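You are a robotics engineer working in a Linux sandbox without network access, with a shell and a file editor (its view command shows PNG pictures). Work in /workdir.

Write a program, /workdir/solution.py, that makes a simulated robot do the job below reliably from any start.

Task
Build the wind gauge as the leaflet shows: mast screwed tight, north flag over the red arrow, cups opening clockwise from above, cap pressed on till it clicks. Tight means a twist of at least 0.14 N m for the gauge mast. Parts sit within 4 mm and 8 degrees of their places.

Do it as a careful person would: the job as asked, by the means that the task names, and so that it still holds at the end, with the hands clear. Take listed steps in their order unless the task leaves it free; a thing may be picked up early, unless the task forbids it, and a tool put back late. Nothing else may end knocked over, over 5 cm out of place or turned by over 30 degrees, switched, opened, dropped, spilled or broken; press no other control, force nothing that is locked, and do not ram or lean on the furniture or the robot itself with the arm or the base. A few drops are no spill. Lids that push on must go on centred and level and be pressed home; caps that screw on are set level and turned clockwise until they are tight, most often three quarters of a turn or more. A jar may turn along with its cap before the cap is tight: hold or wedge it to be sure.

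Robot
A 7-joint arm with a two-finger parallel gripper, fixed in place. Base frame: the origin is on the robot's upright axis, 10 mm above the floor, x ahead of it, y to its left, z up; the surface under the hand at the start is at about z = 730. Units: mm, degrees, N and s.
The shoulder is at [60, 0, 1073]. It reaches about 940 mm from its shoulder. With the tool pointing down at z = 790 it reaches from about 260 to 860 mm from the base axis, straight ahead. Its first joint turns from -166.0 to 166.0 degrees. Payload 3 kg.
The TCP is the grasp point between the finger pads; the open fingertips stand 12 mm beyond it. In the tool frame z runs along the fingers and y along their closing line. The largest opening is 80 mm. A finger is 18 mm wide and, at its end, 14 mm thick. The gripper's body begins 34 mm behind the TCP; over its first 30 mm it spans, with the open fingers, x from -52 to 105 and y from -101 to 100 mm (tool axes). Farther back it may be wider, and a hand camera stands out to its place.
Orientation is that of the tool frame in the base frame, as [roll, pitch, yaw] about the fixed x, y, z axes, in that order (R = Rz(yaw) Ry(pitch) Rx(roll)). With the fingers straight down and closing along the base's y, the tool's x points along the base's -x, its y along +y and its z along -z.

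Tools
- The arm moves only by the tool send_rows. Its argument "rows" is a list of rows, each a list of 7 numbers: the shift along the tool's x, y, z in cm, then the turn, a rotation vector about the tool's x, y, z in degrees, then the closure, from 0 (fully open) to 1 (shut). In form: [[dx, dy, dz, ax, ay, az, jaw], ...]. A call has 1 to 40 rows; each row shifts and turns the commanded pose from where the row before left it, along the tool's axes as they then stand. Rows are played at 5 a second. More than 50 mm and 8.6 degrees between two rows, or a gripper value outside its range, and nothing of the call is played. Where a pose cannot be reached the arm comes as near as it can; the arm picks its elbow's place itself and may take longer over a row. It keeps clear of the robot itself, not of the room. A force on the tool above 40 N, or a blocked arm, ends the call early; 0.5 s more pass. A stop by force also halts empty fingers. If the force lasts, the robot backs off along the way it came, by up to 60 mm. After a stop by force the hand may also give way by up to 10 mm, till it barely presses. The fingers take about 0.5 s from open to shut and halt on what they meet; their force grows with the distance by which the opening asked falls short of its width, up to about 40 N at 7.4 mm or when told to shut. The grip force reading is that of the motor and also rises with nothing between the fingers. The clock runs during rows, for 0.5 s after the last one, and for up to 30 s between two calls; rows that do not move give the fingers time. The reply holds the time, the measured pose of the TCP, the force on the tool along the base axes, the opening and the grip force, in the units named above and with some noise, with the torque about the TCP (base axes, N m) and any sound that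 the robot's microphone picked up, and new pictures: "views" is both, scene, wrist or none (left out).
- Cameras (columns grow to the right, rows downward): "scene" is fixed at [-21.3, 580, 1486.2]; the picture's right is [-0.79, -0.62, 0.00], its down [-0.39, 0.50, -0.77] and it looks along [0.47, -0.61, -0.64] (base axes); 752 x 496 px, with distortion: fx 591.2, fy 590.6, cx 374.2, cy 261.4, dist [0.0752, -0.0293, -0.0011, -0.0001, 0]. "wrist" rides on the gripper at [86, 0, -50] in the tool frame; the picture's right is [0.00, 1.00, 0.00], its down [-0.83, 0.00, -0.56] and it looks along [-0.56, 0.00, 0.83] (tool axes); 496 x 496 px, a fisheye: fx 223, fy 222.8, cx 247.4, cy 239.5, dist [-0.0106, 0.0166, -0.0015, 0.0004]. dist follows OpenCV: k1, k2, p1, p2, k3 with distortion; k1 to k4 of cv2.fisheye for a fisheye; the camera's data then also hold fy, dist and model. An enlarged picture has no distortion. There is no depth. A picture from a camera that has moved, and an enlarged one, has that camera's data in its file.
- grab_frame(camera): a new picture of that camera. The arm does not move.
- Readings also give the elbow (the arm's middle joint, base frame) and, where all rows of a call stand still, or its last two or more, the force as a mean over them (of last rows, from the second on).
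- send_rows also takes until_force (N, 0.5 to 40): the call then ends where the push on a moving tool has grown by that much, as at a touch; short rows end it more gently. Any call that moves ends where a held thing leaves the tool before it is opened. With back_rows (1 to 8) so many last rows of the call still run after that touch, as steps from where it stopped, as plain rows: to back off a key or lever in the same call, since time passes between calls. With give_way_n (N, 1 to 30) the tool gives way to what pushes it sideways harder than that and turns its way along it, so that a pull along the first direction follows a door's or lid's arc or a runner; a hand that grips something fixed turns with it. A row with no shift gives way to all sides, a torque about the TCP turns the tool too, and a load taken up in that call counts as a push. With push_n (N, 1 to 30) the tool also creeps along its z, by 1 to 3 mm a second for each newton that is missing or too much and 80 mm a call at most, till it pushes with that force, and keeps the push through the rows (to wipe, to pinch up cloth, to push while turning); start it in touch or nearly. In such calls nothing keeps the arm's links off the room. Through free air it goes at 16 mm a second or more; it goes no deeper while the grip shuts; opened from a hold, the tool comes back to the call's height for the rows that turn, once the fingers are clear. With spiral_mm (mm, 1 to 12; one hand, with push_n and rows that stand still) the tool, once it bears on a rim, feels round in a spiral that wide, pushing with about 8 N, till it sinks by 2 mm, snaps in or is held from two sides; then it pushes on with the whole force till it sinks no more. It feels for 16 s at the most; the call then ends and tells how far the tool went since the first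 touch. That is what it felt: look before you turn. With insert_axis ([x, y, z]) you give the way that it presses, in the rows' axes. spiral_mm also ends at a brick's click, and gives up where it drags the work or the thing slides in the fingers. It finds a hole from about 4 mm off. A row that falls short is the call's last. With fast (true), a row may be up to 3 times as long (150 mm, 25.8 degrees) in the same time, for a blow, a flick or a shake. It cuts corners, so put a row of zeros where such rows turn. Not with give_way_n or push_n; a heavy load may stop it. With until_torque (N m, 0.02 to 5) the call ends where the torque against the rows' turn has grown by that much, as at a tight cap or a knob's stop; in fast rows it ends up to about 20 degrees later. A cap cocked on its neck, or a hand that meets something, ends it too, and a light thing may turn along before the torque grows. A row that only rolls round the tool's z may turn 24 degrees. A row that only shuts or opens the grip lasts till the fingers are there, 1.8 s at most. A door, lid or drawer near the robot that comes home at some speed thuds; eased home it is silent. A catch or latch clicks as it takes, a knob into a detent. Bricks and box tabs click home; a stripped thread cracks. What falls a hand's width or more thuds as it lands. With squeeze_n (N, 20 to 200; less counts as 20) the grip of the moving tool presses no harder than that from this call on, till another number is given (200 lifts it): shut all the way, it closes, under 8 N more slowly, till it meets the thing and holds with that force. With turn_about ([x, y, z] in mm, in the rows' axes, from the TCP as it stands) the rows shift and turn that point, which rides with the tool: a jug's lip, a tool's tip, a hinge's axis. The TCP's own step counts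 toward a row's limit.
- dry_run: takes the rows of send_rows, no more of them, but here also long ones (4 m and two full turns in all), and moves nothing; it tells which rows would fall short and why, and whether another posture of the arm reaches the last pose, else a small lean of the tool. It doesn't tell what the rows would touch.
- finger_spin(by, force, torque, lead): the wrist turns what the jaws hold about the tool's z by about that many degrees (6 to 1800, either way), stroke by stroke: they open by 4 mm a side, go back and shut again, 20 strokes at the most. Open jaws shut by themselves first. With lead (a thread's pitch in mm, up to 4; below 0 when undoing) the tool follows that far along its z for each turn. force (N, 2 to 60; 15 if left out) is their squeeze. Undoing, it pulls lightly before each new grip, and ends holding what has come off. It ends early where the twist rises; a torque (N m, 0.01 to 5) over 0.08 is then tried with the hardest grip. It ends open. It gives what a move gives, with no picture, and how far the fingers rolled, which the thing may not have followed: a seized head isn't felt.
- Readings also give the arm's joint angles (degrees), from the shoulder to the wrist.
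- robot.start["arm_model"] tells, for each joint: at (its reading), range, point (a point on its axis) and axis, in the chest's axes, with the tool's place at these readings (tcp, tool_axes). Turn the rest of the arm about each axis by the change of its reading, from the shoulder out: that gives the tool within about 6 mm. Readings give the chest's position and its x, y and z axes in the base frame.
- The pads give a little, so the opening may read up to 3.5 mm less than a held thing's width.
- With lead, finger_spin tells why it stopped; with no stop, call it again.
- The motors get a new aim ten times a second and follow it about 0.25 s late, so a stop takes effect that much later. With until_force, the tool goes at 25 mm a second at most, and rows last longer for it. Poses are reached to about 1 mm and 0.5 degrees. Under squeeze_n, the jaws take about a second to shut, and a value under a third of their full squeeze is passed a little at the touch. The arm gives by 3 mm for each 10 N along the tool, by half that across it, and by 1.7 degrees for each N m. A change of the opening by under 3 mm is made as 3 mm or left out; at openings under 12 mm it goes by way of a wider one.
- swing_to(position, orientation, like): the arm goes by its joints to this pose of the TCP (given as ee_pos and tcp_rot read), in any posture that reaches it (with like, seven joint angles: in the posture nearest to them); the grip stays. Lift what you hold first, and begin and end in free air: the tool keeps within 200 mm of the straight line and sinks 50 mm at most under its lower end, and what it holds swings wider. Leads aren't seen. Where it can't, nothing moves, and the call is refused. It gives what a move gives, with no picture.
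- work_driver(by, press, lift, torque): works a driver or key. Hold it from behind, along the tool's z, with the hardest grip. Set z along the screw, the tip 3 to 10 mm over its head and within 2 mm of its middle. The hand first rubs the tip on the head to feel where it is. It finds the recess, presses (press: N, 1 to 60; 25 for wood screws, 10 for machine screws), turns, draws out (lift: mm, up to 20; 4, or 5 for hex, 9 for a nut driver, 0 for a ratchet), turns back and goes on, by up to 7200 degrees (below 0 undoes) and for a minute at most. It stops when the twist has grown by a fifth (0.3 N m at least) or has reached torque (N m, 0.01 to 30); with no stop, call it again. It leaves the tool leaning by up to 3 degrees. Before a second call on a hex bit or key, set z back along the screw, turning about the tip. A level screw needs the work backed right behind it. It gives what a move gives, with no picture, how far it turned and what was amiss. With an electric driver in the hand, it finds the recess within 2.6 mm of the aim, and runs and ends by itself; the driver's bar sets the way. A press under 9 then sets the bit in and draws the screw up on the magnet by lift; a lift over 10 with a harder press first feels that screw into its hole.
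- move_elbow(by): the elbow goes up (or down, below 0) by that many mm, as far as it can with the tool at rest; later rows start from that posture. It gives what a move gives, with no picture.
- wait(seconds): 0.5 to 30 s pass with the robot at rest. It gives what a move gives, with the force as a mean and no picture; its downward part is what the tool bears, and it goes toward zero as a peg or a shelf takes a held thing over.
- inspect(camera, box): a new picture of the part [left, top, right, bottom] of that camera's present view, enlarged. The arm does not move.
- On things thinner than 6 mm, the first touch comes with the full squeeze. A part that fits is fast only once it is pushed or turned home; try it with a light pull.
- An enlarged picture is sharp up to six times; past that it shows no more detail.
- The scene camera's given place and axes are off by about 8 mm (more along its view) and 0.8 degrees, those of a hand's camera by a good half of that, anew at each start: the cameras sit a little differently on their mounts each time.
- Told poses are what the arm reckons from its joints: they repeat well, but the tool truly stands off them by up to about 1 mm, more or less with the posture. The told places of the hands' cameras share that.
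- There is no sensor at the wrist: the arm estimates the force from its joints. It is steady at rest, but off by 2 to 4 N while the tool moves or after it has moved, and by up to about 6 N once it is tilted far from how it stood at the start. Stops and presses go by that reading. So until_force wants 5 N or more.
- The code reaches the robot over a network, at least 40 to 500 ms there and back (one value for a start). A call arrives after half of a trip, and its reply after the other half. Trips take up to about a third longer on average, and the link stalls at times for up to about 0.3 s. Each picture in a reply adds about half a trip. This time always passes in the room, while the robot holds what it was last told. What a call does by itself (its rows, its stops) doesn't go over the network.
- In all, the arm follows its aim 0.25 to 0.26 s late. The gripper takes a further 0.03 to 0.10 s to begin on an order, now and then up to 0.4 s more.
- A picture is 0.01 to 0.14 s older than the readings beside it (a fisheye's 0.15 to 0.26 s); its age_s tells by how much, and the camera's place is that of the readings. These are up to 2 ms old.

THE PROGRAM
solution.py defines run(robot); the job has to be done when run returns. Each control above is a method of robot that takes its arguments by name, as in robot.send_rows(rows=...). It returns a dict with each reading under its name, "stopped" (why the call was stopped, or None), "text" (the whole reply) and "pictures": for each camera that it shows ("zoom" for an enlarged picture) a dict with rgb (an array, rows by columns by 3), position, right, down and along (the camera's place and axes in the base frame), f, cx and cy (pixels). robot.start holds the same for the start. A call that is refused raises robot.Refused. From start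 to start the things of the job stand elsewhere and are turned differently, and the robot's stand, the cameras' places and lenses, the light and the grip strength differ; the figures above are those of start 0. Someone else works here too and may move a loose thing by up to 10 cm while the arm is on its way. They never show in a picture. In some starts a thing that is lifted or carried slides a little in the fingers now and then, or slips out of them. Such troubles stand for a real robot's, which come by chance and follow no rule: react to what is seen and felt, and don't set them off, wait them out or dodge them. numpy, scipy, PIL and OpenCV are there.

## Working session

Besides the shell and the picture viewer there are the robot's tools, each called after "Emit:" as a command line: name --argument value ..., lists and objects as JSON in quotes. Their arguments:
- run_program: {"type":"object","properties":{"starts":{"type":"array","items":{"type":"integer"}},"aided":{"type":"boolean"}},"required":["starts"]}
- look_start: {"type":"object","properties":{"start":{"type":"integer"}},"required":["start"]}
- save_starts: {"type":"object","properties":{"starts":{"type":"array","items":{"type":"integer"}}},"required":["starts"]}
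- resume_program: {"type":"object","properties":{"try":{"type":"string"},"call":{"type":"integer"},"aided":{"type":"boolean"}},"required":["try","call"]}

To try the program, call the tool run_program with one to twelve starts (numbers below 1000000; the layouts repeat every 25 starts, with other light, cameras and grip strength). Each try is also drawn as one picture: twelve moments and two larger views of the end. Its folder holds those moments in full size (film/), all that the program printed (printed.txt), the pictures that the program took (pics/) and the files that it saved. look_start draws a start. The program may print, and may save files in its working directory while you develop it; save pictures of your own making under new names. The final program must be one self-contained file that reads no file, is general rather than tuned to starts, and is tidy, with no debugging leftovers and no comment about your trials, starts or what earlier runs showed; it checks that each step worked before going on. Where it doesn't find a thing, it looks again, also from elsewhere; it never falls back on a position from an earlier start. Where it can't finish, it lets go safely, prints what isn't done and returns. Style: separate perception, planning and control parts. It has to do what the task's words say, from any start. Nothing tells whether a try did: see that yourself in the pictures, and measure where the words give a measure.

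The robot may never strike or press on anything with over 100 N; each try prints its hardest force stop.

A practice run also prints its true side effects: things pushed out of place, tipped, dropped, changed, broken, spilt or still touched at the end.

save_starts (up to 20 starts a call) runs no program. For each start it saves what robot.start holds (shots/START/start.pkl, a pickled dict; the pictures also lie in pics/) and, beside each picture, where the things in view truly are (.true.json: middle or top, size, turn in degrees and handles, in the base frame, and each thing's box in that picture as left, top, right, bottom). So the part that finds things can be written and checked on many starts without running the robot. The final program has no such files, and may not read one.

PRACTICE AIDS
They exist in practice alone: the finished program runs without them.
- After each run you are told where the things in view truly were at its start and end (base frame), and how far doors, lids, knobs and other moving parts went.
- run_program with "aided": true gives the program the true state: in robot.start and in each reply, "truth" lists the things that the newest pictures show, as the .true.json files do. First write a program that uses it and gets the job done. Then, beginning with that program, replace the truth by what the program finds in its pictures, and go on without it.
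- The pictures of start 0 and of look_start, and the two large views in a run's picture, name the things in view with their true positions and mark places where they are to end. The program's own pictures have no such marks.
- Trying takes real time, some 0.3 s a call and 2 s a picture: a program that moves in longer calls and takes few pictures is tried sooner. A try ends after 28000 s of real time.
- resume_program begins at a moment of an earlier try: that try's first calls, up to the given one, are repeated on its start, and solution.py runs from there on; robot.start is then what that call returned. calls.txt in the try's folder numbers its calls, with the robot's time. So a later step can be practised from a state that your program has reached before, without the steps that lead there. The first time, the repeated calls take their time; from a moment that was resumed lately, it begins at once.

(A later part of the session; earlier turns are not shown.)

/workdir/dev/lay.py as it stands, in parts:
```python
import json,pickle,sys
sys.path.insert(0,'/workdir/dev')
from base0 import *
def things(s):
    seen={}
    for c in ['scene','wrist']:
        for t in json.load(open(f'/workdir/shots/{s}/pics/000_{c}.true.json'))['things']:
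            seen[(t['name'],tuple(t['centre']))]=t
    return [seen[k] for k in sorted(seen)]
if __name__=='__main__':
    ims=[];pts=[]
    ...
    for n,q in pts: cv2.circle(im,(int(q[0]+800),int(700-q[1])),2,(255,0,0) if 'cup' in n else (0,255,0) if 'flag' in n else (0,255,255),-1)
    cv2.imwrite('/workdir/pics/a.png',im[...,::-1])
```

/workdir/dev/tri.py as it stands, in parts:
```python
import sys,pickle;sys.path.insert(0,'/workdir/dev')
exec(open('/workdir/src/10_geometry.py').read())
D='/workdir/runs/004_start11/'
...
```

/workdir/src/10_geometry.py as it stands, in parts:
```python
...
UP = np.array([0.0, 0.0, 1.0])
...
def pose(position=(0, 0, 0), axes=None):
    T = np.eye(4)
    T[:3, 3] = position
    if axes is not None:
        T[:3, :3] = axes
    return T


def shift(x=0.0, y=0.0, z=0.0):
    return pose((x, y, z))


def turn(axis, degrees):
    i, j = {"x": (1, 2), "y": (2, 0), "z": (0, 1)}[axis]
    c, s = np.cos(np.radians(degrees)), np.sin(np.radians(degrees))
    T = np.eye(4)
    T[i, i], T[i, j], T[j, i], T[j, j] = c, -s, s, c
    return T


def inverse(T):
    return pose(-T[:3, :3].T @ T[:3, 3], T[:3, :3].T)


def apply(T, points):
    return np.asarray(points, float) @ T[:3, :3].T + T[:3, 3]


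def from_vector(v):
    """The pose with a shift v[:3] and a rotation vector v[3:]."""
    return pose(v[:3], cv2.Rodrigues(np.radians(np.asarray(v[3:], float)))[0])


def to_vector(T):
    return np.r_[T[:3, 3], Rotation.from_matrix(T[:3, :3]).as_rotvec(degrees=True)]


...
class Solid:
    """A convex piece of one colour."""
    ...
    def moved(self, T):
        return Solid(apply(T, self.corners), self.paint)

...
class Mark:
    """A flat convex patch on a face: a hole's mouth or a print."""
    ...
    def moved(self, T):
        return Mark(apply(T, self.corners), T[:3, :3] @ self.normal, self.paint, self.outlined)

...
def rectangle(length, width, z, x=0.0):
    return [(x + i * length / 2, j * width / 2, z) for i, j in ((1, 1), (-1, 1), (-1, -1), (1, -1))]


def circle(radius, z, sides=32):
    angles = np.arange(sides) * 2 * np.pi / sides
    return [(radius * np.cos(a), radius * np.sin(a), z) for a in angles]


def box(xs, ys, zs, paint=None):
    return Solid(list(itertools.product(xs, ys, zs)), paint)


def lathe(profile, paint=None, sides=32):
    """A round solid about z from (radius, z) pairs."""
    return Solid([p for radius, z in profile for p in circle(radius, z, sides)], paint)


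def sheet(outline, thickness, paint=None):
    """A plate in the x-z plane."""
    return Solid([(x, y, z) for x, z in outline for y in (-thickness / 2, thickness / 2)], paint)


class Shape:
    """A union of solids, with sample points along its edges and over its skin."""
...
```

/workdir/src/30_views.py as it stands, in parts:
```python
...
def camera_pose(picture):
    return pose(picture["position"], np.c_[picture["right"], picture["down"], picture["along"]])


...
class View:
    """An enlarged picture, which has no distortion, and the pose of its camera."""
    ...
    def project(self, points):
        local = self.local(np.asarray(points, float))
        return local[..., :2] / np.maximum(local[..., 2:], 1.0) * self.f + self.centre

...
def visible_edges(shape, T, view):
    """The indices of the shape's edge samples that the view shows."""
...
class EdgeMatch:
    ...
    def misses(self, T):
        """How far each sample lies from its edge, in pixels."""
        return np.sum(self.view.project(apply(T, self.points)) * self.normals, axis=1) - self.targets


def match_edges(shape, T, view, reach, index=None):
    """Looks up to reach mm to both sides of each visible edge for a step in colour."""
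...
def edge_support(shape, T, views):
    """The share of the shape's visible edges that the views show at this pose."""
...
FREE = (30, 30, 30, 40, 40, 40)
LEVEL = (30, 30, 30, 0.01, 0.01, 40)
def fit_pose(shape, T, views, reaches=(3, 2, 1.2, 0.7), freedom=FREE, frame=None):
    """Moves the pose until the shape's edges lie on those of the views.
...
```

Emit:
run_program --starts '[16]' --aided true

```text
start 16: the program ran to its end; ended at 404 s after 288 calls; force stops 0; side effects: none; picture: runs/006_start16/film.png
truly, at the start (base frame, mm): compass cross middle [203.0, 691.0, 763.0], turned 3.0 degrees; north flag middle [793.0, 186.0, 761.0], turned 119.0 degrees; east flag middle [510.0, 301.0, 761.0], turned -167.0 degrees; south flag middle [770.0, 269.0, 761.0], turned 50.0 degrees; west flag middle [643.0, 48.0, 761.0], turned 162.0 degrees; brass bearing middle [183.0, 434.0, 761.0], turned -167.0 degrees; vane boom middle [56.0, 594.0, 765.0], turned 143.0 degrees; spacer sleeve middle [434.0, 317.0, 785.0], turned 122.0 degrees; three-armed rotor middle [345.0, 594.0, 765.0], turned -42.0 degrees; vane tail middle [527.0, 186.0, 788.0], turned -42.0 degrees; vane pointer middle [611.0, 111.0, 785.0], turned -42.0 degrees; wind cup middle [656.0, 358.0, 767.0], turned 128.0 degrees; wind cup middle [548.0, 97.0, 767.0], turned 127.0 degrees; wind cup middle [705.0, 78.0, 767.0], turned -178.0 degrees; gauge mast middle [425.0, 271.0, 838.0], turned -42.0 degrees; mast cap middle [279.0, 532.0, 766.0], turned -117.0 degrees
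truly, at the end (base frame, mm): compass cross middle [203.0, 691.0, 763.0], turned 3.0 degrees; north flag middle [793.0, 186.0, 761.0], turned 119.0 degrees; east flag middle [510.0, 301.0, 761.0], turned -167.0 degrees; south flag middle [770.0, 269.0, 761.0], turned 50.0 degrees; west flag middle [643.0, 48.0, 761.0], turned 162.0 degrees; brass bearing middle [183.0, 434.0, 761.0], turned -167.0 degrees; vane boom middle [56.0, 594.0, 765.0], turned 143.0 degrees; spacer sleeve middle [434.0, 317.0, 785.0], turned 122.0 degrees; three-armed rotor middle [345.0, 594.0, 765.0], turned -42.0 degrees; vane tail middle [527.0, 186.0, 788.0], turned -42.0 degrees; vane pointer middle [611.0, 111.0, 785.0], turned -42.0 degrees; wind cup middle [656.0, 358.0, 767.0], turned 128.0 degrees; wind cup middle [548.0, 97.0, 767.0], turned 127.0 degrees; wind cup middle [705.0, 78.0, 767.0], turned -178.0 degrees; gauge mast middle [425.0, 271.0, 838.0], turned -42.0 degrees; mast cap middle [279.0, 532.0, 766.0], turned -117.0 degrees
.5, -9.8, -131.8] [0.9, 1.2, 2.0] None [37.5, -2.4, 0.0, 131.3, -1.5, 60.9, -9.8]
it found no way there; nothing moved
swing 1.5 3.6 [ 55. -23.  -3. 154. -28.  45.  89.] [-2.4  0.   2.4  0.1  1.5 -0.6 -1.2] [ 0.1  0.3  0.1 -0.1  0.2 -0.1] [ 0.1  0.4  0.2 -0.1  0.2 -0.1] [0.4 0. ]
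swing 1.5 3.5 [ 49.   9.  -0. 121.   0.  50.   1.] [ 1.9 -0.  -1.9  0.1  0.2 -0.1  0. ] [-0.1 -0.5  0.4  0.1  0.   0.1] [ 0.1 -0.6  0.4  0.1  0.   0.2] [0.5 0. ]
move [430.2 426.9 984.2] [430.6, 426.4, 983.8] [-179.9, 0.0, -132.2] [-0.1, 1.0, 1.1] None [50.9, 8.6, -1.9, 121.2, 0.2, 50.2, 1.1]
    [ 0.35 -0.5  -0.37] [-179.9, 0.0, -132.2] [-0.1, 1.1, 0.9]
    [ 0.35 -0.5  -0.37] [-179.9, 0.0, -132.2] [-0.2, 1.1, 1.1]
move [430.5 426.9 984.2] [430.6, 426.4, 983.8] [-179.9, 0.0, -132.2] [-0.1, 1.3, 1.1] None [50.9, 8.6, -1.9, 121.2, 0.2, 50.2, 1.1]
    [ 0.05 -0.5  -0.37] [-179.9, 0.0, -132.2] [-0.1, 1.2, 1.2]
    [ 0.05 -0.5  -0.37] [-179.9, 0.0, -132.2] [0.0, 1.1, 1.0]
move [430.8 426.9 984.2] [430.6, 426.4, 983.8] [-179.9, 0.0, -132.2] [-0.2, 1.2, 1.1] None [50.9, 8.6, -1.9, 121.2, 0.2, 50.2, 1.1]
    [-0.25 -0.5  -0.37] [-179.9, 0.0, -132.2] [-0.1, 1.0, 1.0]
    [-0.25 -0.5  -0.37] [-179.9, 0.0, -132.2] [-0.1, 1.0, 1.2]
move [430.8 427.2 984.2] [430.5, 427.4, 983.9] [-179.9, 0.0, -132.2] [0.0, 1.4, 1.0] None [50.9, 8.7, -1.8, 121.0, 0.2, 50.2, 1.2]
    [-0.35  0.2  -0.17] [-179.9, 0.0, -132.2] [0.0, 1.3, 1.0]
    [-0.35  0.2  -0.17] [-179.9, 0.0, -132.2] [0.1, 1.4, 0.9]
move [430.8 426.6 984.2] [430.3, 426.4, 983.7] [-179.9, 0.1, -132.2] [0.0, 1.1, 1.1] None [50.9, 8.6, -1.9, 121.2, 0.2, 50.2, 1.1]
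    [-0.55 -0.2  -0.57] [-179.9, 0.0, -132.2] [0.1, 0.9, 1.3]
    [-0.55 -0.2  -0.57] [-179.9, 0.0, -132.2] [0.0, 1.0, 1.3]
move [430.8 426.6 983.9] [430.3, 426.4, 983.6] [-179.9, 0.0, -132.2] [-0.1, 0.9, 1.3] None [50.9, 8.6, -1.9, 121.2, 0.2, 50.2, 1.1]
    [-0.55 -0.2  -0.27] [-179.9, 0.0, -132.2] [0.0, 1.0, 1.0]
    [-0.55 -0.2  -0.27] [-179.9, 0.0, -132.2] [0.0, 1.0, 1.3]
move [430.8 426.6 953.9] [430.6, 426.6, 953.6] [-179.9, 0.1, -132.2] [-1.0, -0.6, 1.5] None [50.6, 11.3, -1.6, 122.5, 0.3, 46.2, 1.1]
    [-0.45 -0.2  -0.47] [-179.9, 0.0, -132.2] [-0.8, 0.6, 1.5]
    [-0.45 -0.2  -0.47] [-179.9, 0.0, -132.2] [-0.9, 0.5, 1.3]
move [430.8 426.6 983.9] [430.3, 426.4, 984.3] [-179.9, 0.1, -132.2] [-1.4, 1.4, 1.1] None [50.4, 8.5, -1.4, 121.2, 0.1, 50.1, 1.2]
    [-0.55 -0.2  -0.07] [-179.9, 0.0, -132.2] [-1.3, 1.5, 1.0]
    [-0.65 -0.2  -0.07] [-179.9, 0.0, -132.2] [-1.3, 1.5, 1.3]
```

```bash
cd /workdir/runs/*start16; grep -v '^   ' printed.txt | cut -c1-230 | head -36
```

```text
grip 70 70.1 0.0 [-0.2, 0.4, 0.2]
grip 40 40.0 0.1 [-0.3, 0.3, 0.1]
grip 14 14.1 0.1 [-0.2, 0.3, -0.1]
grip 80 80.0 0.0 [-0.2, 0.2, 0.1]
swing 1.2 2.3 [49. 22.  0. 92.  0. 81.  1.] [-1.3 -0.1  1.6  0.2 -0.5 -0.2  0.5] [-0.1  0.7  0.1  0.1 -0.1  0. ] [ 0.   0.4 -0.   0.1 -0.1  0. ] [1. 0.]
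swing 1.0 2.8 [ 49.   9.  -0. 120.  -0.  46.   1.] [-1.9  0.   1.9 -0.1 -0.2  0.1  0.1] [-0.1 -0.  -0.1 -0.2 -0.   0.1] [ 0.  -0.1 -0.4 -0.2 -0.   0.1] [0.4 0. ]
move [445.2 443.6 911.4] [445.2, 443.6, 911.6] [-179.7, 5.1, -132.1] [0.0, -0.5, 2.2] None [47.1, 17.0, 2.0, 123.0, -1.7, 34.9, 2.4]
move [445.2 443.6 996. ] [444.9, 442.8, 995.4] [179.8, 4.9, -131.6] [-0.1, 1.7, 1.8] None [46.1, 9.1, 3.0, 120.0, -0.4, 46.0, 0.9]
swing 1.7 2.7 [ 47.  12.   0. 115.   0.  53. -71.] [-4.  -0.   4.3  0.  -0.9  0.   0.6] [ 0.4  0.1 -0.4 -0.1 -0.1 -0.1] [ 0.1  0.1 -0.2 -0.1 -0.1 -0. ] [1.1 0. ]
move [460.3 433.2 957. ] [460.9, 433.2, 957.6] [180.0, 0.1, -62.0] [-0.1, 0.8, 1.4] None [46.9, 14.7, 0.3, 116.9, 0.0, 48.3, -70.8]
move [460.3 433.2 996. ] [459.9, 433.3, 996.5] [-179.6, -0.2, -62.1] [0.2, 1.1, 1.2] None [46.8, 11.4, 0.6, 115.3, -0.5, 53.0, -70.2]
swing 2.2 4.4 [ 54.  11.  -1. 117.  -6.  51.  79.] [ 0.6  0.1 -0.6 -0.2  0.2  0.3 -0.2] [-0.5 -0.3 -0.4  0.2  0.1  0.1] [-0.4 -0.1  0.1  0.2  0.1 -0. ] [0.6 0. ]
move [420.2 463.3 954.7] [420.1, 463.7, 954.7] [179.7, 5.3, 157.9] [0.9, 1.4, 1.2] None [54.8, 13.9, -1.7, 119.0, -6.5, 45.6, 79.8]
move [420.2 463.3 996. ] [419.7, 463.0, 995.2] [-179.8, 4.9, 158.0] [-0.1, 1.8, 0.3] None [54.5, 10.7, -1.3, 116.8, -5.8, 51.7, 78.8]
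swing 1.1 2.1 [ 31.   4.   6. 129.  40.  45.  48.] [ 9.4 -0.1 -9.5 -0.   0.7  0.2 -0.5] [ 0.1 -0.2 -0.1  0.   0.1 -0.3] [-0.  0. -0. -0.  0. -0.] [0.3 0. ]
move [463.8 378.  952.6] [464.0, 378.4, 952.6] [163.4, -24.1, 144.9] [-0.6, 0.6, 1.8] None [40.1, 8.0, -2.0, 129.9, 44.7, 40.9, 42.6]
move [463.8 378.  996. ] [463.1, 377.1, 995.9] [163.5, -24.1, 144.8] [1.0, 1.2, 1.1] None [39.9, 3.4, -2.5, 129.2, 40.4, 45.2, 47.6]
swing 1.5 3.2 [ 67.   4.  -6. 128. -39.  46. -47.] [-6.1 -0.   6.2  0.  -0.5  0.1  0.4] [-0.6  0.2 -0.1  0.1 -0.  -0.1] [-0.2  0.3  0.  -0.  -0.1  0.1] [0.1 0. ]
move [378.2 454.  952.3] [378.6, 453.4, 952.9] [-163.5, -24.1, -49.0] [-1.0, 1.0, 0.5] None [60.8, 8.5, -0.6, 129.1, -43.4, 42.2, -41.5]
move [378.2 454.  996. ] [377.9, 454.7, 995.4] [-163.5, -24.0, -48.9] [-0.7, 0.9, -0.1] None [60.4, 4.2, 0.5, 128.0, -39.7, 46.5, -46.1]
swing 1.4 2.5 [ 34. -19.   2. 150.  24.  37. -60.] [ 0.1  0.1 -0.2 -0.1 -0.1  0.2  0.1] [-0.1 -0.3 -0.4 -0.1 -0.   0.1] [-0.  -0.4 -0.1 -0.1  0.1  0. ] [0.4 0. ]
swing 1.7 4.3 [76. 42.  1. 65.  4. 81. 28.] [-1.3 -0.1  2.1  0.5 -1.5 -0.5  0.6] [-0.2 -0.   0.4  0.1 -0.3  0. ] [-0.1  0.   0.3  0.  -0.3 -0.1] [1.3 0. ]
move [214.1 704.  920.3] [213.8, 703.7, 921.3] [-179.8, -10.1, -132.0] [-0.8, 1.3, 2.1] None [74.3, 45.9, 3.3, 70.2, 2.4, 72.8, 27.8]
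move [214.1 704.  996. ] [214.5, 704.1, 995.7] [179.8, -10.3, -131.9] [-0.4, 1.6, 1.0] None [73.8, 42.7, 3.9, 64.7, 2.5, 81.6, 28.3]
swing 1.8 3.1 [ 82.   2.  -3. 139. -28.  11.  37.] [-1.8  0.   1.7  0.  -1.  -0.2  0.7] [ 0.3  0.3 -0.2 -0.1 -0.3 -0.3] [ 0.3  0.4  0.1  0.  -0.2 -0.3] [0.7 0. ]
move [151.2 564.  928.9] [151.8, 564.0, 929.4] [179.7, 29.8, -112.4] [-0.2, 0.7, 1.8] None [83.5, 11.3, -8.1, 137.1, -47.5, 3.1, 55.1]
move [151.2 564.  996. ] [150.7, 563.6, 995.6] [-179.8, 29.8, -111.6] [-0.4, 0.8, 1.0] None [77.3, 2.0, 1.3, 138.9, -28.6, 11.2, 37.1]
swing 1.4 3.0 [113.  44. -33.  72.   3.  74. 102.] [-1.3 -0.9  2.3  0.5 -1.8 -0.5  0.9] [ 0.  -0.4 -0.  -0.2  0.1  0. ] [ 0.1 -0.4 -0.  -0.2  0.1 -0.1] [0.6 0. ]
move [115.  718.3 936. ] [115.4, 718.8, 936.1] [-179.9, 20.0, 162.8] [-0.3, 0.8, 1.4] None [110.6, 46.5, -29.5, 75.3, 1.8, 67.9, 104.7]
move [115.  718.3 996. ] [114.7, 718.4, 995.5] [-179.8, 20.0, 162.9] [-0.8, -0.3, 0.1] None [110.4, 43.1, -29.8, 72.0, 0.6, 74.2, 103.8]
swing 1.7 3.1 [63. 32.  0. 82.  2. 76. 15.] [-0.6  0.   0.9 -0.  -0.7  0.2  0.3] [ 0.5  0.2  0.3  0.1  0.1 -0.2] [ 0.4  0.1  0.2  0.2  0.1 -0.1] [0.6 0. ]
move [356.1 607.  922.3] [356.1, 607.8, 923.2] [179.9, -9.9, -131.9] [-0.4, 2.3, 1.6] None [61.9, 36.7, 1.9, 85.6, 1.7, 67.2, 14.6]
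move [356.1 607.  996. ] [356.0, 606.7, 995.2] [-180.0, -9.9, -131.9] [-0.4, 1.6, 0.6] None [61.5, 32.3, 2.4, 82.0, 1.4, 75.3, 15.0]
swing 1.4 3.0 [ 65.  -6.  -0. 150.  14.   6. -16.] [-2.4  0.   2.5 -0.1  0.7  0.3 -0.5] [ 0.2 -0.4  0.8  0.   0.1  0. ] [0.2 0.  0.2 0.  0.2 0.1] [0.7 0. ]
move [293.2 467.  930.9] [293.4, 466.7, 931.3] [179.8, 30.4, -112.2] [-0.6, 1.1, 2.0] None [60.5, 5.5, 11.3, 146.5, 50.9, -3.6, -48.0]
move [293.2 467.  996. ] [293.0, 467.4, 995.5] [-179.9, 29.7, -111.7] [-0.3, 0.9, 1.9] None [62.1, -5.4, 3.2, 149.3, 14.6, 6.6, -17.0]
```

```bash
cd /workdir && grep -n -B1 -A1 'no way\|no ik\|refused' runs/006_start16/printed.txt | cut -c1-170 | head -30; cat > dev/ba.py <<'EOF'
import sys,pickle,glob,os,time
for f in ('10_geometry','30_views'): exec(open(f'/workdir/src/{f}.py').read())
from scipy.spatial import cKDTree
D='/workdir/runs/006_start16/'
TOLD=from_vector([86.67,-0.51,-50.46,-26.79,-26.79,87.08])
def load(n,D=D):
    z=pickle.load(open(D+n+'.pkl','rb'));v=View(z,camera_pose(z));v.z=z;v.name=n;return v
def draw(v,items):
    im=cv2.resize(v.rgb[...,::-1],None,fx=2,fy=2,interpolation=cv2.INTER_CUBIC)
    for sh,T in items:
        for u in v.project(apply(T,sh.edge[visible_edges(sh,T,v)])): cv2.circle(im,tuple(np.round((u*2+.5)*16).astype(int)),24,(255,0,255),-1,cv2.LINE_AA,4)
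    return im
def mont(ims,out,cols=3,size=660):
    ims=[cv2.resize(i,(size,size),interpolation=cv2.INTER_AREA) for i in ims]
    while len(ims)%cols: ims.append(ims[0]*0)
    cv2.imwrite(out,np.vstack([np.hstack(ims[i:i+cols]) for i in range(0,len(ims),cols)]))
def sq(h): return (-h/2,h/2)
def feat(s): return np.c_[s.edge,np.abs(s.edge_along)*20,(s.edge_left+s.edge_right)*10]
def basis(fn,P,free):
    s=fn(**P);out=[]
    for k in free:
        s2=fn(**dict(P,**{k:P[k]+.02}));j=cKDTree(feat(s2)).query(feat(s))[1]
        d=s2.edge[j]-s.edge;d-=s.edge_along*np.sum(d*s.edge_along,1)[:,None];d/=.02;d[np.linalg.norm(d,axis=1)>3]=0;out.append(d)
    return s,np.array(out).reshape(len(free),len(s.edge),3)
def ba(objs,x,reaches,cal=True):
    """objs: dicts fn,P,free,T,views,sig"""
    for reach in reaches:
        for o in objs:
            for v in o['views']: v.camera=v.told@from_vector(x)
            o['s'],o['B']=basis(o['fn'],o['P'],o['free']);o['m']=[match_edges(o['s'],o['T'],v,reach) for v in o['views']]
        def res(y,show=False):
            r=[y[:6]*(1e-3 if cal else 1e4)];i=6
            for o in objs:
                T=o['T']@from_vector(y[i:i+6]);r.append(y[i:i+6]/np.array(o['sig']));i+=6;dp=y[i:i+len(o['free'])];i+=len(dp);r.append(dp*.5)
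                for m in o['m']:
                    dv=y[i:i+3];i+=3;r.append(np.repeat(dv,25)*(o.get('stiff',1.5)))
                    m.view.camera=pose(dv)@m.view.told@from_vector(x+y[:6]);m.points=o['s'].edge[m.index]+np.einsum('k,knd->nd',dp,o['B'][:,m.index])
                    e=m.misses(T);w=max(.7,.3*reach*m.scale);r.append(np.sign(e)*w*np.sqrt(np.log1p((e/w)**2)*m.weights))
                    if show: print('  ',m.view.name,len(e),np.median(abs(e)).round(2),dv.round(2),end=';')
            return np.concatenate(r)
        n=6+sum(6+len(o['free'])+3*len(o['views']) for o in objs)
        y=least_squares(res,np.zeros(n),max_nfev=15,diff_step=None).x
        if reach==reaches[-1]: res(y,True);print()
        x=x+y[:6];i=6
        for o in objs:
            o['T']=o['T']@from_vector(y[i:i+6]);i+=6
            for k in o['free']: o['P'][k]+=y[i];i+=1
            i+=3*len(o['views'])
    for o in objs:
        o['s']=o['fn'](**o['P']);print(o['fn'].__name__,to_vector(o['T']).round(2),{k:round(float(o['P'][k]),2) for k in o['free']})
    return x
def base(w,t,r,h,sw,sh,sr,st,a0,a1,aw,az,tr):
    return Shape([box(sq(w),sq(w),(-t,0),'grey'),lathe([(r,0),(r,h)],'g2'),box(sq(sw),sq(sw),(h,sh),'metal'),lathe([(sr,sh),(sr,st-1.5),(tr,st)],'m2')],[Mark([(a1,0,az),(a0,aw,az),(a0,-aw,az)],UP,'red')],1.5)
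if __name__=='__main__':
    V=[load(os.path.basename(f)[:-4]) for f in sorted(glob.glob(D+'base?.pkl'))];V2=[load(os.path.basename(f)[:-4]) for f in sorted(glob.glob(D+'boss?.pkl'))]
    P=dict(w=130,t=12,r=15,h=37,sw=15.6,sh=51,sr=4,st=62,a0=30.5,a1=62.5,aw=20,az=1,tr=3)
    T=shift(425,271,756)@turn('z',-42)@shift(-100,151,12);s=base(**P)
    Ts=[]
    for v in V:
        best=max((fit_pose(s,shift(i,j)@T,[v],(8,6,4,3,2,1),(5,5,5,.5,.5,1)) for i in (-5,0,5) for j in (-5,0,5)),key=lambda t:edge_support(s,t,[v]));Ts.append(best);print(to_vector(best).round(1),edge_support(s,best,[v]))
    f=lambda y:np.concatenate([(lambda a,b:(a[:,:2]/a[:,2:]-b[:,:2]/b[:,2:]).ravel()*500)(apply(inverse(v.told)@t,s.edge[::20]),apply(inverse(v.told@from_vector(y[:6]))@T@from_vector(y[6:]),s.edge[::20])) for v,t in zip(V,Ts)])
    y=least_squares(f,np.zeros(12),loss='soft_l1').x;x=y[:6];T=T@from_vector(y[6:]);print(y.round(2))
    o=dict(fn=base,P=P,free=list(P),T=T,views=V+V2,sig=[99]*6)
    x=ba([o],x,(2,1.5,1,.6));print(x.round(2))
    pickle.dump((x,o['T']),open('/tmp/cal16.pkl','wb'))
    mont([draw(v,[(o['s'],o['T'])]) for v in (V[1],V[-1],V2[-1])],'/workdir/pics/a.png')
EOF
python3 dev/ba.py
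```

```text
45-move [  4.2 467.  996. ] [4.4, 466.9, 995.8] [-179.7, 29.6, -111.7] [-0.7, 0.8, 0.9] None [91.5, -13.8, 4.0, 153.7, -43.4, 18.2, 66.4]
46:it found no way there; nothing moved
47-swing 1.1 2.4 [ 71.  -3.   1. 133.   5.  60.  21.] [ 4.7 -0.  -4.6  0.  -0.3 -0.1  0.2] [ 0.3 -0.2  0.6 -0.1  0.1 -0.1] [ 0.1 -0.1  0.3  0.   0.  -0.1] [0.4 0. ]
--
49-move [194.1 447.  996. ] [194.1, 447.3, 995.8] [180.0, -10.0, -131.9] [0.3, 1.2, -0.6] None [74.1, -3.5, -2.1, 132.8, 4.5, 59.9, 21.4]
50:no ik
51-swing 1.5 3.2 [ 33. -10.  58. 137. -13.  56. 115.] [-0.1 -0.1  0.1  0.   0.1 -0.  -0.1] [-0.5  0.1 -0.1  0.  -0.  -0. ] [-0.5  0.1 -0.1  0.  -0.  -0. ] [0.1 0. ]
--
89-move [523.  138.3 996. ] [522.7, 138.5, 995.8] [179.7, 20.0, 162.7] [0.4, -0.3, 2.2] None [19.0, -10.6, -1.5, 147.9, -24.6, 28.1, 55.2]
90:no ik
91-swing 2.2 4.3 [  1.  20.   8. 108.  36.  42. -85.] [-2.3  0.1  2.4  0.1 -1.3 -0.3  0.7] [ 0.1  0.2  0.1 -0.1  0.1 -0.2] [ 0.   0.2 -0.1 -0.   0.1 -0.1] [1. 0.]
--
126-move [436.1 284.  996. ] [436.5, 284.3, 996.4] [179.5, -9.8, -131.8] [0.9, 1.2, 2.0] None [37.5, -2.4, 0.0, 131.3, -1.5, 60.9, -9.8]
127:it found no way there; nothing moved
128-swing 1.5 3.6 [ 55. -23.  -3. 154. -28.  45.  89.] [-2.4  0.   2.4  0.1  1.5 -0.6 -1.2] [ 0.1  0.3  0.1 -0.1  0.2 -0.1] [ 0.1  0.4  0.2 -0.1  0.2 -0.1] [0.4 0. ]
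[452.1 443.9 768.6   0.    0.  -41.7] 0.8184624354508254
[ 4.532e+02  4.440e+02  7.671e+02  2.000e-01 -1.000e-01 -4.180e+01] 0.7513140422298341
[ 4.562e+02  4.493e+02  7.664e+02  4.000e-01  1.000e-01 -4.200e+01] 0.777800687785228
[ 4.471e+02  4.451e+02  7.672e+02 -1.000e-01  0.000e+00 -4.180e+01] 0.7431500815484544
[ 4.463e+02  4.483e+02  7.656e+02  5.000e-01  2.000e-01 -4.180e+01] 0.8068953928813485
[ 4.557e+02  4.497e+02  7.703e+02  1.000e-01  1.000e-01 -4.170e+01] 0.8285624103378413
[ 4.551e+02  4.467e+02  7.663e+02  2.000e-01 -0.000e+00 -4.180e+01] 0.6735460107599144
[ 5.37  3.06 -0.45 -0.   -0.27  0.47  0.35 -1.51  1.2   0.1   0.17 -0.32]
   base0 703 0.31 [ 0.3  -0.16 -0.23];   base1 786 0.36 [-0.28  0.09 -0.02];   base2 813 0.32 [-0.16 -0.08  0.21];   base3 777 0.38 [0.16 0.16 0.04];   base4 705 0.27 [ 0.    0.03 -0.21];   base5 809 0.22 [0.08 0.14 0.01];   base6 887 0.3 [-0.07  0.03  0.03];   boss0 324 0.42 [ 0.25 -0.33  0.06];   boss1 324 0.48 [-0.26  0.1  -0.04];   boss2 310 0.59 [-0.12  0.02  0.03];   boss3 373 0.38 [ 0.14  0.03 -0.06];   boss4 320 0.47 [-0.06  0.   -0.05];   boss5 315 0.65 [0.05 0.13 0.25];   boss6 401 0.26 [-0.03 -0.17 -0.01];
base [ 4.5092e+02  4.4869e+02  7.6938e+02 -3.0000e-02  1.2000e-01 -4.2050e+01] {'w': 129.87, 't': 13.2, 'r': 15.03, 'h': 36.8, 'sw': 15.62, 'sh': 50.63, 'sr': 3.94, 'st': 60.85, 'a0': 30.02, 'a1': 62.46, 'aw': 20.19, 'az': 1.04, 'tr': 3.02}
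[ 4.68  3.01 -0.04  0.02 -0.08  0.27]
```

View /workdir/pics/a.png

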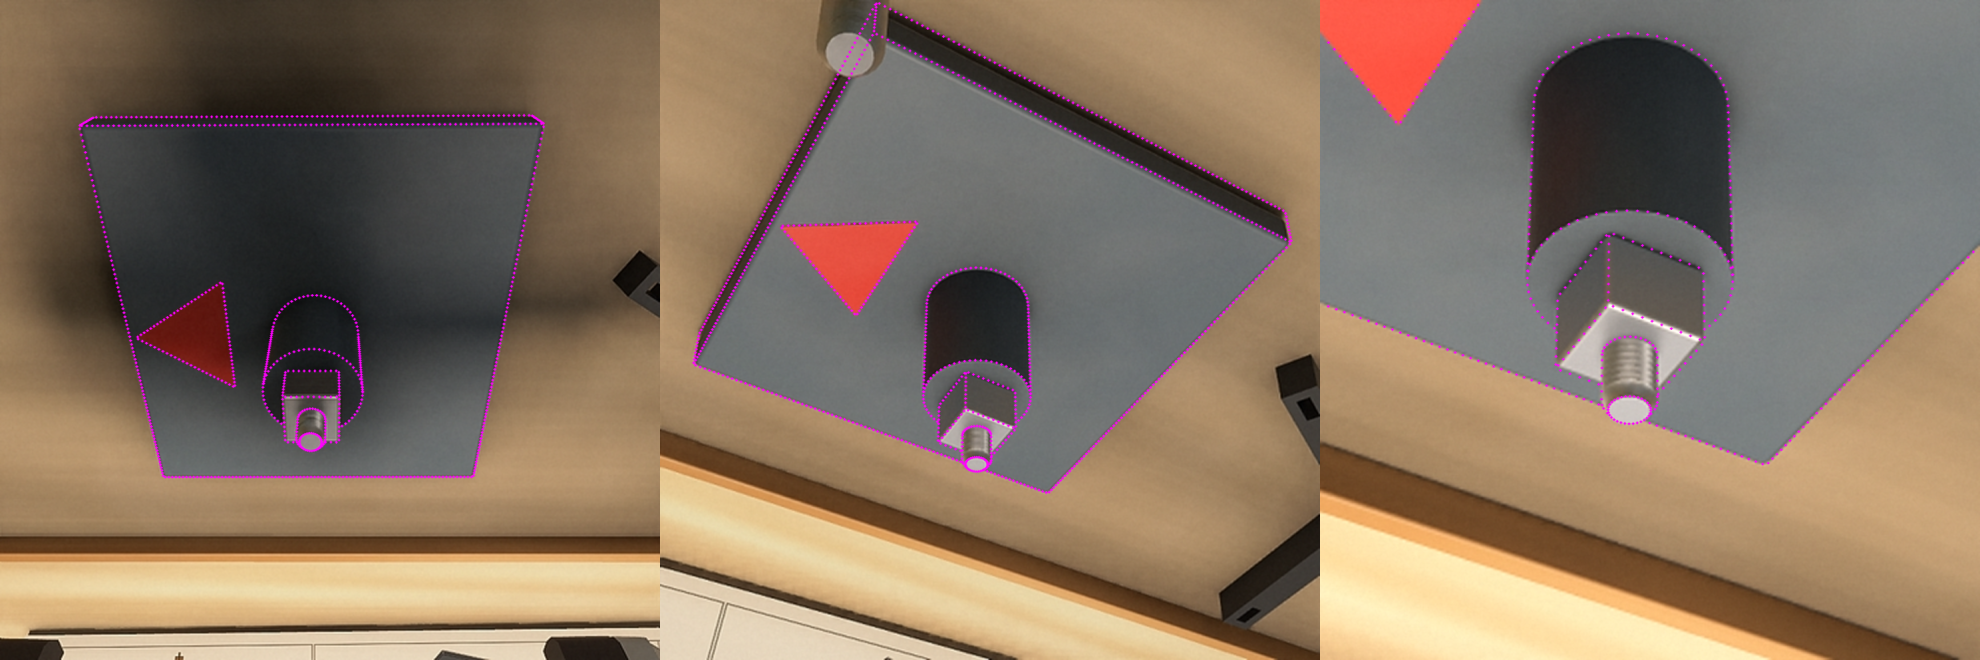

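```bash
cd /workdir && cat > dev/ba2.py <<'EOF'
import sys;sys.path.insert(0,'/workdir/dev')
from ba import *
import lay
np.set_printoptions(suppress=True,linewidth=200)
x,TB=pickle.load(open('/tmp/cal16.pkl','rb'))
TR={}
for t in load('base0').z['truth']+lay.things(16):
    if (t['name'],tuple(t['centre'])) not in TR: TR[(t['name'],tuple(t['centre']))]=t
def truth(n,v=None):
    c=[t for t in TR.values() if t['name']==n]
    return min(c,key=lambda t:np.linalg.norm(v.project(np.array(t['centre']))-248))
def arms(n,L,w,z0,z1,sr,sl,sw,a0=0):
    S=[];M=[]
    for k in range(n):
        R=turn('z',a0+360*k/n);S.append(box((9,L),sq(w),(z0,z1),'a').moved(R));M.append(Mark(rectangle(sl,sw,z1,sr),UP).moved(R))
    return S,M
def cross(L,w,h,hub,hole,sr,sl,sw):
    S,M=arms(4,L,w,0,h,sr,sl,sw);return Shape(S+[box(sq(hub),sq(hub),(0,h),'a')],M+[Mark(rectangle(hole,hole,h),UP)],1.2)
def boom(L,w,z0,z1,h,r,hr,sr,sl,sw,n=2,a0=0):
    S,M=arms(n,L,w,z0,z1,sr,sl,sw,a0);return Shape(S+[lathe([(r,0),(r,h)],'a')],M+[Mark(circle(hr,h),UP)],1.2)
def ring(r,hr,h): return Shape([lathe([(r,0),(r,h)],'a')],[Mark(circle(hr,h),UP)],1)
def cap(r,h1,r2,h): return Shape([lathe([(r,0),(r,h1),(r2,h)],'a')],[],1)
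def foot(bl,bw,bh,tl,tw,th,ch,cw):
    return [box(sq(bl),sq(bw),(0,bh),'wood'),Solid(rectangle(tl,tw,0)+rectangle(tl,tw,ch-th)+rectangle(tl-2*cw,tw-2*cw,-th),'wood')]
FT=dict(bl=20,bw=12,bh=10,tl=10,tw=4,th=13,ch=2.5,cw=1.2)
def flag(w,z0,z1,t,**k): return Shape(foot(**k)+[box(sq(w),sq(t),(z0,z1),'a')],[],1)
def tail(x0,x1,x2,x3,z0,z1,z2,z3,t,**k): return Shape(foot(**k)[:1]+[sheet([(x0,z0),(x1,z0),(x2,z2),(x3,z3),(x0,z1)],t,'a')],[],1.2)
def point(x0,x1,z0,z1,z2,t,**k): return Shape(foot(**k)[:1]+[sheet([(x0,z0),(x1,z1),(x0,z2)],t,'a')],[],1.2)
def cup(r,zc,y0,y1,r2,y2,**k):
    R=shift(0,0,zc)@turn('x',-90)
    return Shape(foot(**k)+[lathe([(r,y0),(r,y1)],'red',48).moved(R),lathe([(r-1,y1),(r2,y2)],'metal',48).moved(R)],[],1.2)
def mast(fr,fh,r,h,ch,tr,hr,hh): return Shape([lathe([(fr,0),(fr,fh)],'a',12),lathe([(r,fh),(r,h-ch),(tr,h)],'b'),lathe([(hr,0),(hr,hh)],'w')],[],1.5)
def run(pre,name,fn,P,inits,fixed=(),sig=[99]*6,reaches=(1.5,1,.6,.5)):
    V=[load(os.path.basename(f)[:-4]) for f in sorted(glob.glob(D+pre+'?.pkl'))]
    for v in V: v.camera=v.told@from_vector(x)
    t=truth(name,V[0]);s=fn(**P);C=shift(*t['centre'])@turn('z',t['yaw'])
    fr=LEVEL if t['tilt']==0 else FREE
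    T=max((fit_pose(s,C@I,V,(4,3,2,1.2,.7),fr) for I in inits),key=lambda T:edge_support(s,T,V));print('support',edge_support(s,T,V))
    o=dict(fn=fn,P=P,free=[k for k in P if k not in fixed],T=T,views=V,sig=[99,99,99,.01,.01,99] if t['tilt']==0 else sig)
    ba([o],x,reaches,cal=False);print('   in base',to_vector(inverse(TB@shift(z=-13.2))@o['T']).round(2))
    return [draw(v,[(o['s'],o['T'])]) for v in V]
if __name__=='__main__':
    I=[]
    I+=run('cross','compass cross',cross,dict(L=84,w=12,h=14,hub=30,hole=16.3,sr=75,sl=10.5,sw=4.5),[shift(z=-7)])[1:2]
    I+=run('boom','vane boom',boom,dict(L=74,w=12,z0=2,z1=16,h=18,r=12,hr=4.25,sr=65,sl=10.5,sw=4.5),[shift(z=-9)])[1:2]
    I+=run('rotor','three-armed rotor',boom,dict(L=79,w=12,z0=2,z1=16,h=18,r=12,hr=4.25,sr=70,sl=10.5,sw=4.5,n=3,a0=90),[shift(0,-17,-9)],('n','a0'))[1:2]
    I+=run('bear','brass bearing',ring,dict(r=11,hr=4.25,h=10),[shift(z=-5)])[1:2]
    I+=run('sleeve','spacer sleeve',ring,dict(r=8,hr=4.25,h=58),[shift(z=-29)])[1:2]
    I+=run('cap','mast cap',cap,dict(r=9,h1=15,r2=5,h=20),[shift(z=-10)])[1:2]
    I+=run('south','south flag',flag,dict(FT,w=32,z0=8,z1=40,t=2),[turn('x',a)@shift(z=-13.5) for a in (100,-100)],('tw',))[2:3]
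    I+=run('tail','vane tail',tail,dict(FT,x0=-11,x1=46,x2=56,x3=16,z0=9,z1=23,z2=50,z3=50,t=1.6),[turn('y',4)@shift(-22.5,0,-18.5)],('tl','tw','th','ch','cw'))[1:2]
    I+=run('point','vane pointer',point,dict(FT,x0=-10,x1=40,z0=8,z1=25,z2=42,t=1.6),[shift(-15,0,-14.5)],('tl','tw','th','ch','cw'),reaches=(2.5,1.5,1,.6))[1:2]
    for c in 'abc':
        I+=run('cup'+c,'wind cup',cup,dict(FT,r=29,zc=38,y0=-11,y1=6,r2=22,y2=11),[turn('z',b)@turn('x',a)@shift(z=-27) for a in (90,-90) for b in (0,180)],('tw',),reaches=(2,1.5,1,.6))[-1:]
    I+=run('mast','gauge mast',mast,dict(fr=10,fh=44,r=4,h=164,ch=2,tr=2.8,hr=18,hh=20),[shift(z=-82)],reaches=(3,2,1,.6))[-1:]
    mont(I[1:],'/workdir/pics/a.png',4,500)
EOF
python3 dev/ba2.py
```

```text
support 0.8178915651510534
   cross0 1054 0.11 [ 0.21 -0.03  0.  ];   cross1 1066 0.16 [-0.26  0.03  0.05];   cross2 1055 0.05 [ 0.05  0.   -0.06];
cross [204.44 690.22 755.78   0.02   0.05   2.95] {'L': 84.53, 'w': 12.18, 'h': 13.91, 'hub': 30.26, 'hole': 16.72, 'sr': 75.43, 'sl': 10.49, 'sw': 4.44}
   in base [-344.78   14.29   -0.97    0.03   -0.06   45.  ]
support 0.7599276858212538
   boom0 541 0.12 [ 0.11  0.   -0.12];   boom1 538 0.18 [-0.11 -0.    0.12];
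boom [ 57.39 593.45 755.68   0.05  -0.02 142.27] {'L': 74.41, 'w': 12.17, 'z0': -0.11, 'z1': 13.94, 'h': 17.75, 'r': 11.95, 'hr': 4.19, 'sr': 65.38, 'sl': 10.49, 'sw': 4.4}
   in base [-389.15 -156.06   -1.33    0.09    0.09 -175.68]
support 0.7490732503974363
   rotor0 773 0.11 [ 0.32 -0.12 -0.04];   rotor1 784 0.13 [-0.31  0.1   0.01];   rotor2 810 0.08 [-0.02  0.01  0.03];
boom [334.49 580.24 755.63   0.     0.03 -42.08] {'L': 79.57, 'w': 12.19, 'z0': -0.21, 'z1': 13.83, 'h': 17.67, 'r': 12.05, 'hr': 4.17, 'sr': 70.48, 'sl': 10.47, 'sw': 4.42}
   in base [-174.54   19.72   -0.82    0.05   -0.06   -0.04]
support 0.8776275577166788
   bear0 142 0.27 [-0.   -0.02 -0.07];   bear2 146 0.65 [0.   0.02 0.07];
ring [ 183.26  433.32  756.45   -0.      0.   -155.43] {'r': 11.05, 'hr': 4.27, 'h': 9.22}
   in base [-188.44 -190.66   -0.27    0.13    0.   -113.39]
support 0.7375184869276418
   sleeve0 240 0.2 [ 0.19 -0.15 -0.07];   sleeve1 244 1.45 [-0.38  0.04 -0.19];   sleeve2 244 0.34 [0.19 0.11 0.27];
ring [434.29 316.06 756.07   0.02  -0.01 118.55] {'r': 8.06, 'hr': 4.27, 'h': 57.47}
   in base [  76.51 -109.62   -0.11   -0.09   -0.12  160.6 ]
support 0.6667418682949201
   cap0 156 0.24 [ 0.23 -0.13 -0.02];   cap1 152 0.24 [-0.22  0.09  0.07];   cap2 164 0.16 [-0.02  0.04 -0.05];
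cap [ 279.79  531.24  755.29    0.      0.01 -116.81] {'r': 9.06, 'h1': 16.17, 'r2': 5.05, 'h': 20.26}
   in base [-182.34  -53.3    -1.26    0.12   -0.03  -74.76]
support 0.7503657674691515
   south1 305 0.33 [-0.09 -0.02 -0.02];   south2 333 0.26 [0.09 0.02 0.02];
flag [760.13 275.55 763.38  92.89  43.07  36.28] {'bl': 19.97, 'bw': 11.24, 'bh': 9.77, 'tl': 10.12, 'th': 13.21, 'ch': 3.01, 'cw': 1.19, 'w': 32.18, 'z0': 7.89, 'z1': 40.11, 't': 1.63}
   in base [345.59  78.53   7.87  75.54  77.88  65.71]
support 0.7689934711418598
   tail0 277 0.08 [ 0.01 -0.03 -0.02];   tail1 284 0.16 [-0.23 -0.03 -0.24];   tail2 312 0.14 [0.22 0.06 0.26];
tail [510.63 200.63 769.78   1.41   3.42 -42.07] {'bl': 19.7, 'bw': 11.66, 'bh': 9.99, 'x0': -11.99, 'x1': 45.29, 'x2': 55.42, 'x3': 15.26, 'z0': 8.48, 'z1': 22.51, 'z2': 50.72, 'z3': 50.76, 't': 1.68}
   in base [ 210.48 -144.22   13.79    0.15    3.52   -0.04]
support 0.7569635048887301
   point0 269 0.48 [-0.03 -0.03 -0.05];   point1 266 0.11 [-0.17 -0.05 -0.1 ];   point2 303 0.19 [0.2  0.08 0.14];
point [600.17 120.94 770.09  -0.04   0.02 -41.99] {'bl': 19.91, 'bw': 12.75, 'bh': 9.08, 'x0': -10.61, 'x1': 41.85, 'z0': 4.61, 'z1': 23.27, 'z2': 42.35, 't': 0.0}
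   in base [ 330.35 -143.43   14.31    0.02   -0.1     0.06]
support 0.6399084376924734
   cupa0 564 0.53 [ 0.14 -0.23  0.06];   cupa1 530 0.67 [-0.2  0.1 -0.1];   cupa2 577 0.63 [0.06 0.14 0.03];
cup [634.91 340.49 765.59  47.65  96.68  95.89] {'bl': 19.81, 'bw': 11.2, 'bh': 9.83, 'tl': 10.13, 'th': 13.19, 'ch': 3.05, 'cw': 1.2, 'r': 29.07, 'zc': 37.95, 'y0': -9.4, 'y1': 6.12, 'r2': 22.0, 'y2': 11.91}
   in base [209.11  42.88   9.81  11.11 122.75 121.58]
support 0.6587401469055284
   cupb0 565 0.47 [ 0.16 -0.01 -0.08];   cupb1 535 0.73 [-0.28 -0.03  0.07];   cupb2 595 0.55 [0.12 0.05 0.  ];
cup [526.53  79.57 765.55  47.92  96.09  94.92] {'bl': 19.87, 'bw': 11.39, 'bh': 9.83, 'tl': 10.18, 'th': 13.22, 'ch': 3.09, 'cw': 1.22, 'r': 29.12, 'zc': 37.94, 'y0': -9.41, 'y1': 6.25, 'r2': 21.59, 'y2': 11.67}
   in base [ 303.37 -223.46    9.63   11.63  122.05  120.8 ]
support 0.6349216304559826
   cupc0 574 0.6 [ 0.11 -0.11 -0.06];   cupc1 542 0.68 [-0.3  -0.03  0.08];   cupc2 577 0.83 [ 0.19  0.13 -0.02];
cup [ 705.43   49.96  765.81    1.09 -126.83 -125.85] {'bl': 19.91, 'bw': 11.39, 'bh': 9.81, 'tl': 10.2, 'th': 13.21, 'ch': 3.11, 'cw': 1.2, 'r': 29.05, 'zc': 37.91, 'y0': -9.48, 'y1': 6.1, 'r2': 21.57, 'y2': 11.48}
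   in base [ 456.05 -125.63   10.25   40.46 -102.32 -101.27]
support 0.6970020135434706
   mast0 393 0.27 [-0.04 -0.08 -0.05];   mast2 382 0.18 [0.04 0.08 0.05];
mast [424.98 270.17 754.96   0.03   0.01 -43.8 ] {'fr': 9.9, 'fh': 48.1, 'r': 3.9, 'h': 165.48, 'ch': 3.35, 'tr': 2.72, 'hr': 18.11, 'hh': 21.5}
   in base [ 100.33 -149.93   -1.22    0.09   -0.07   -1.75]
```

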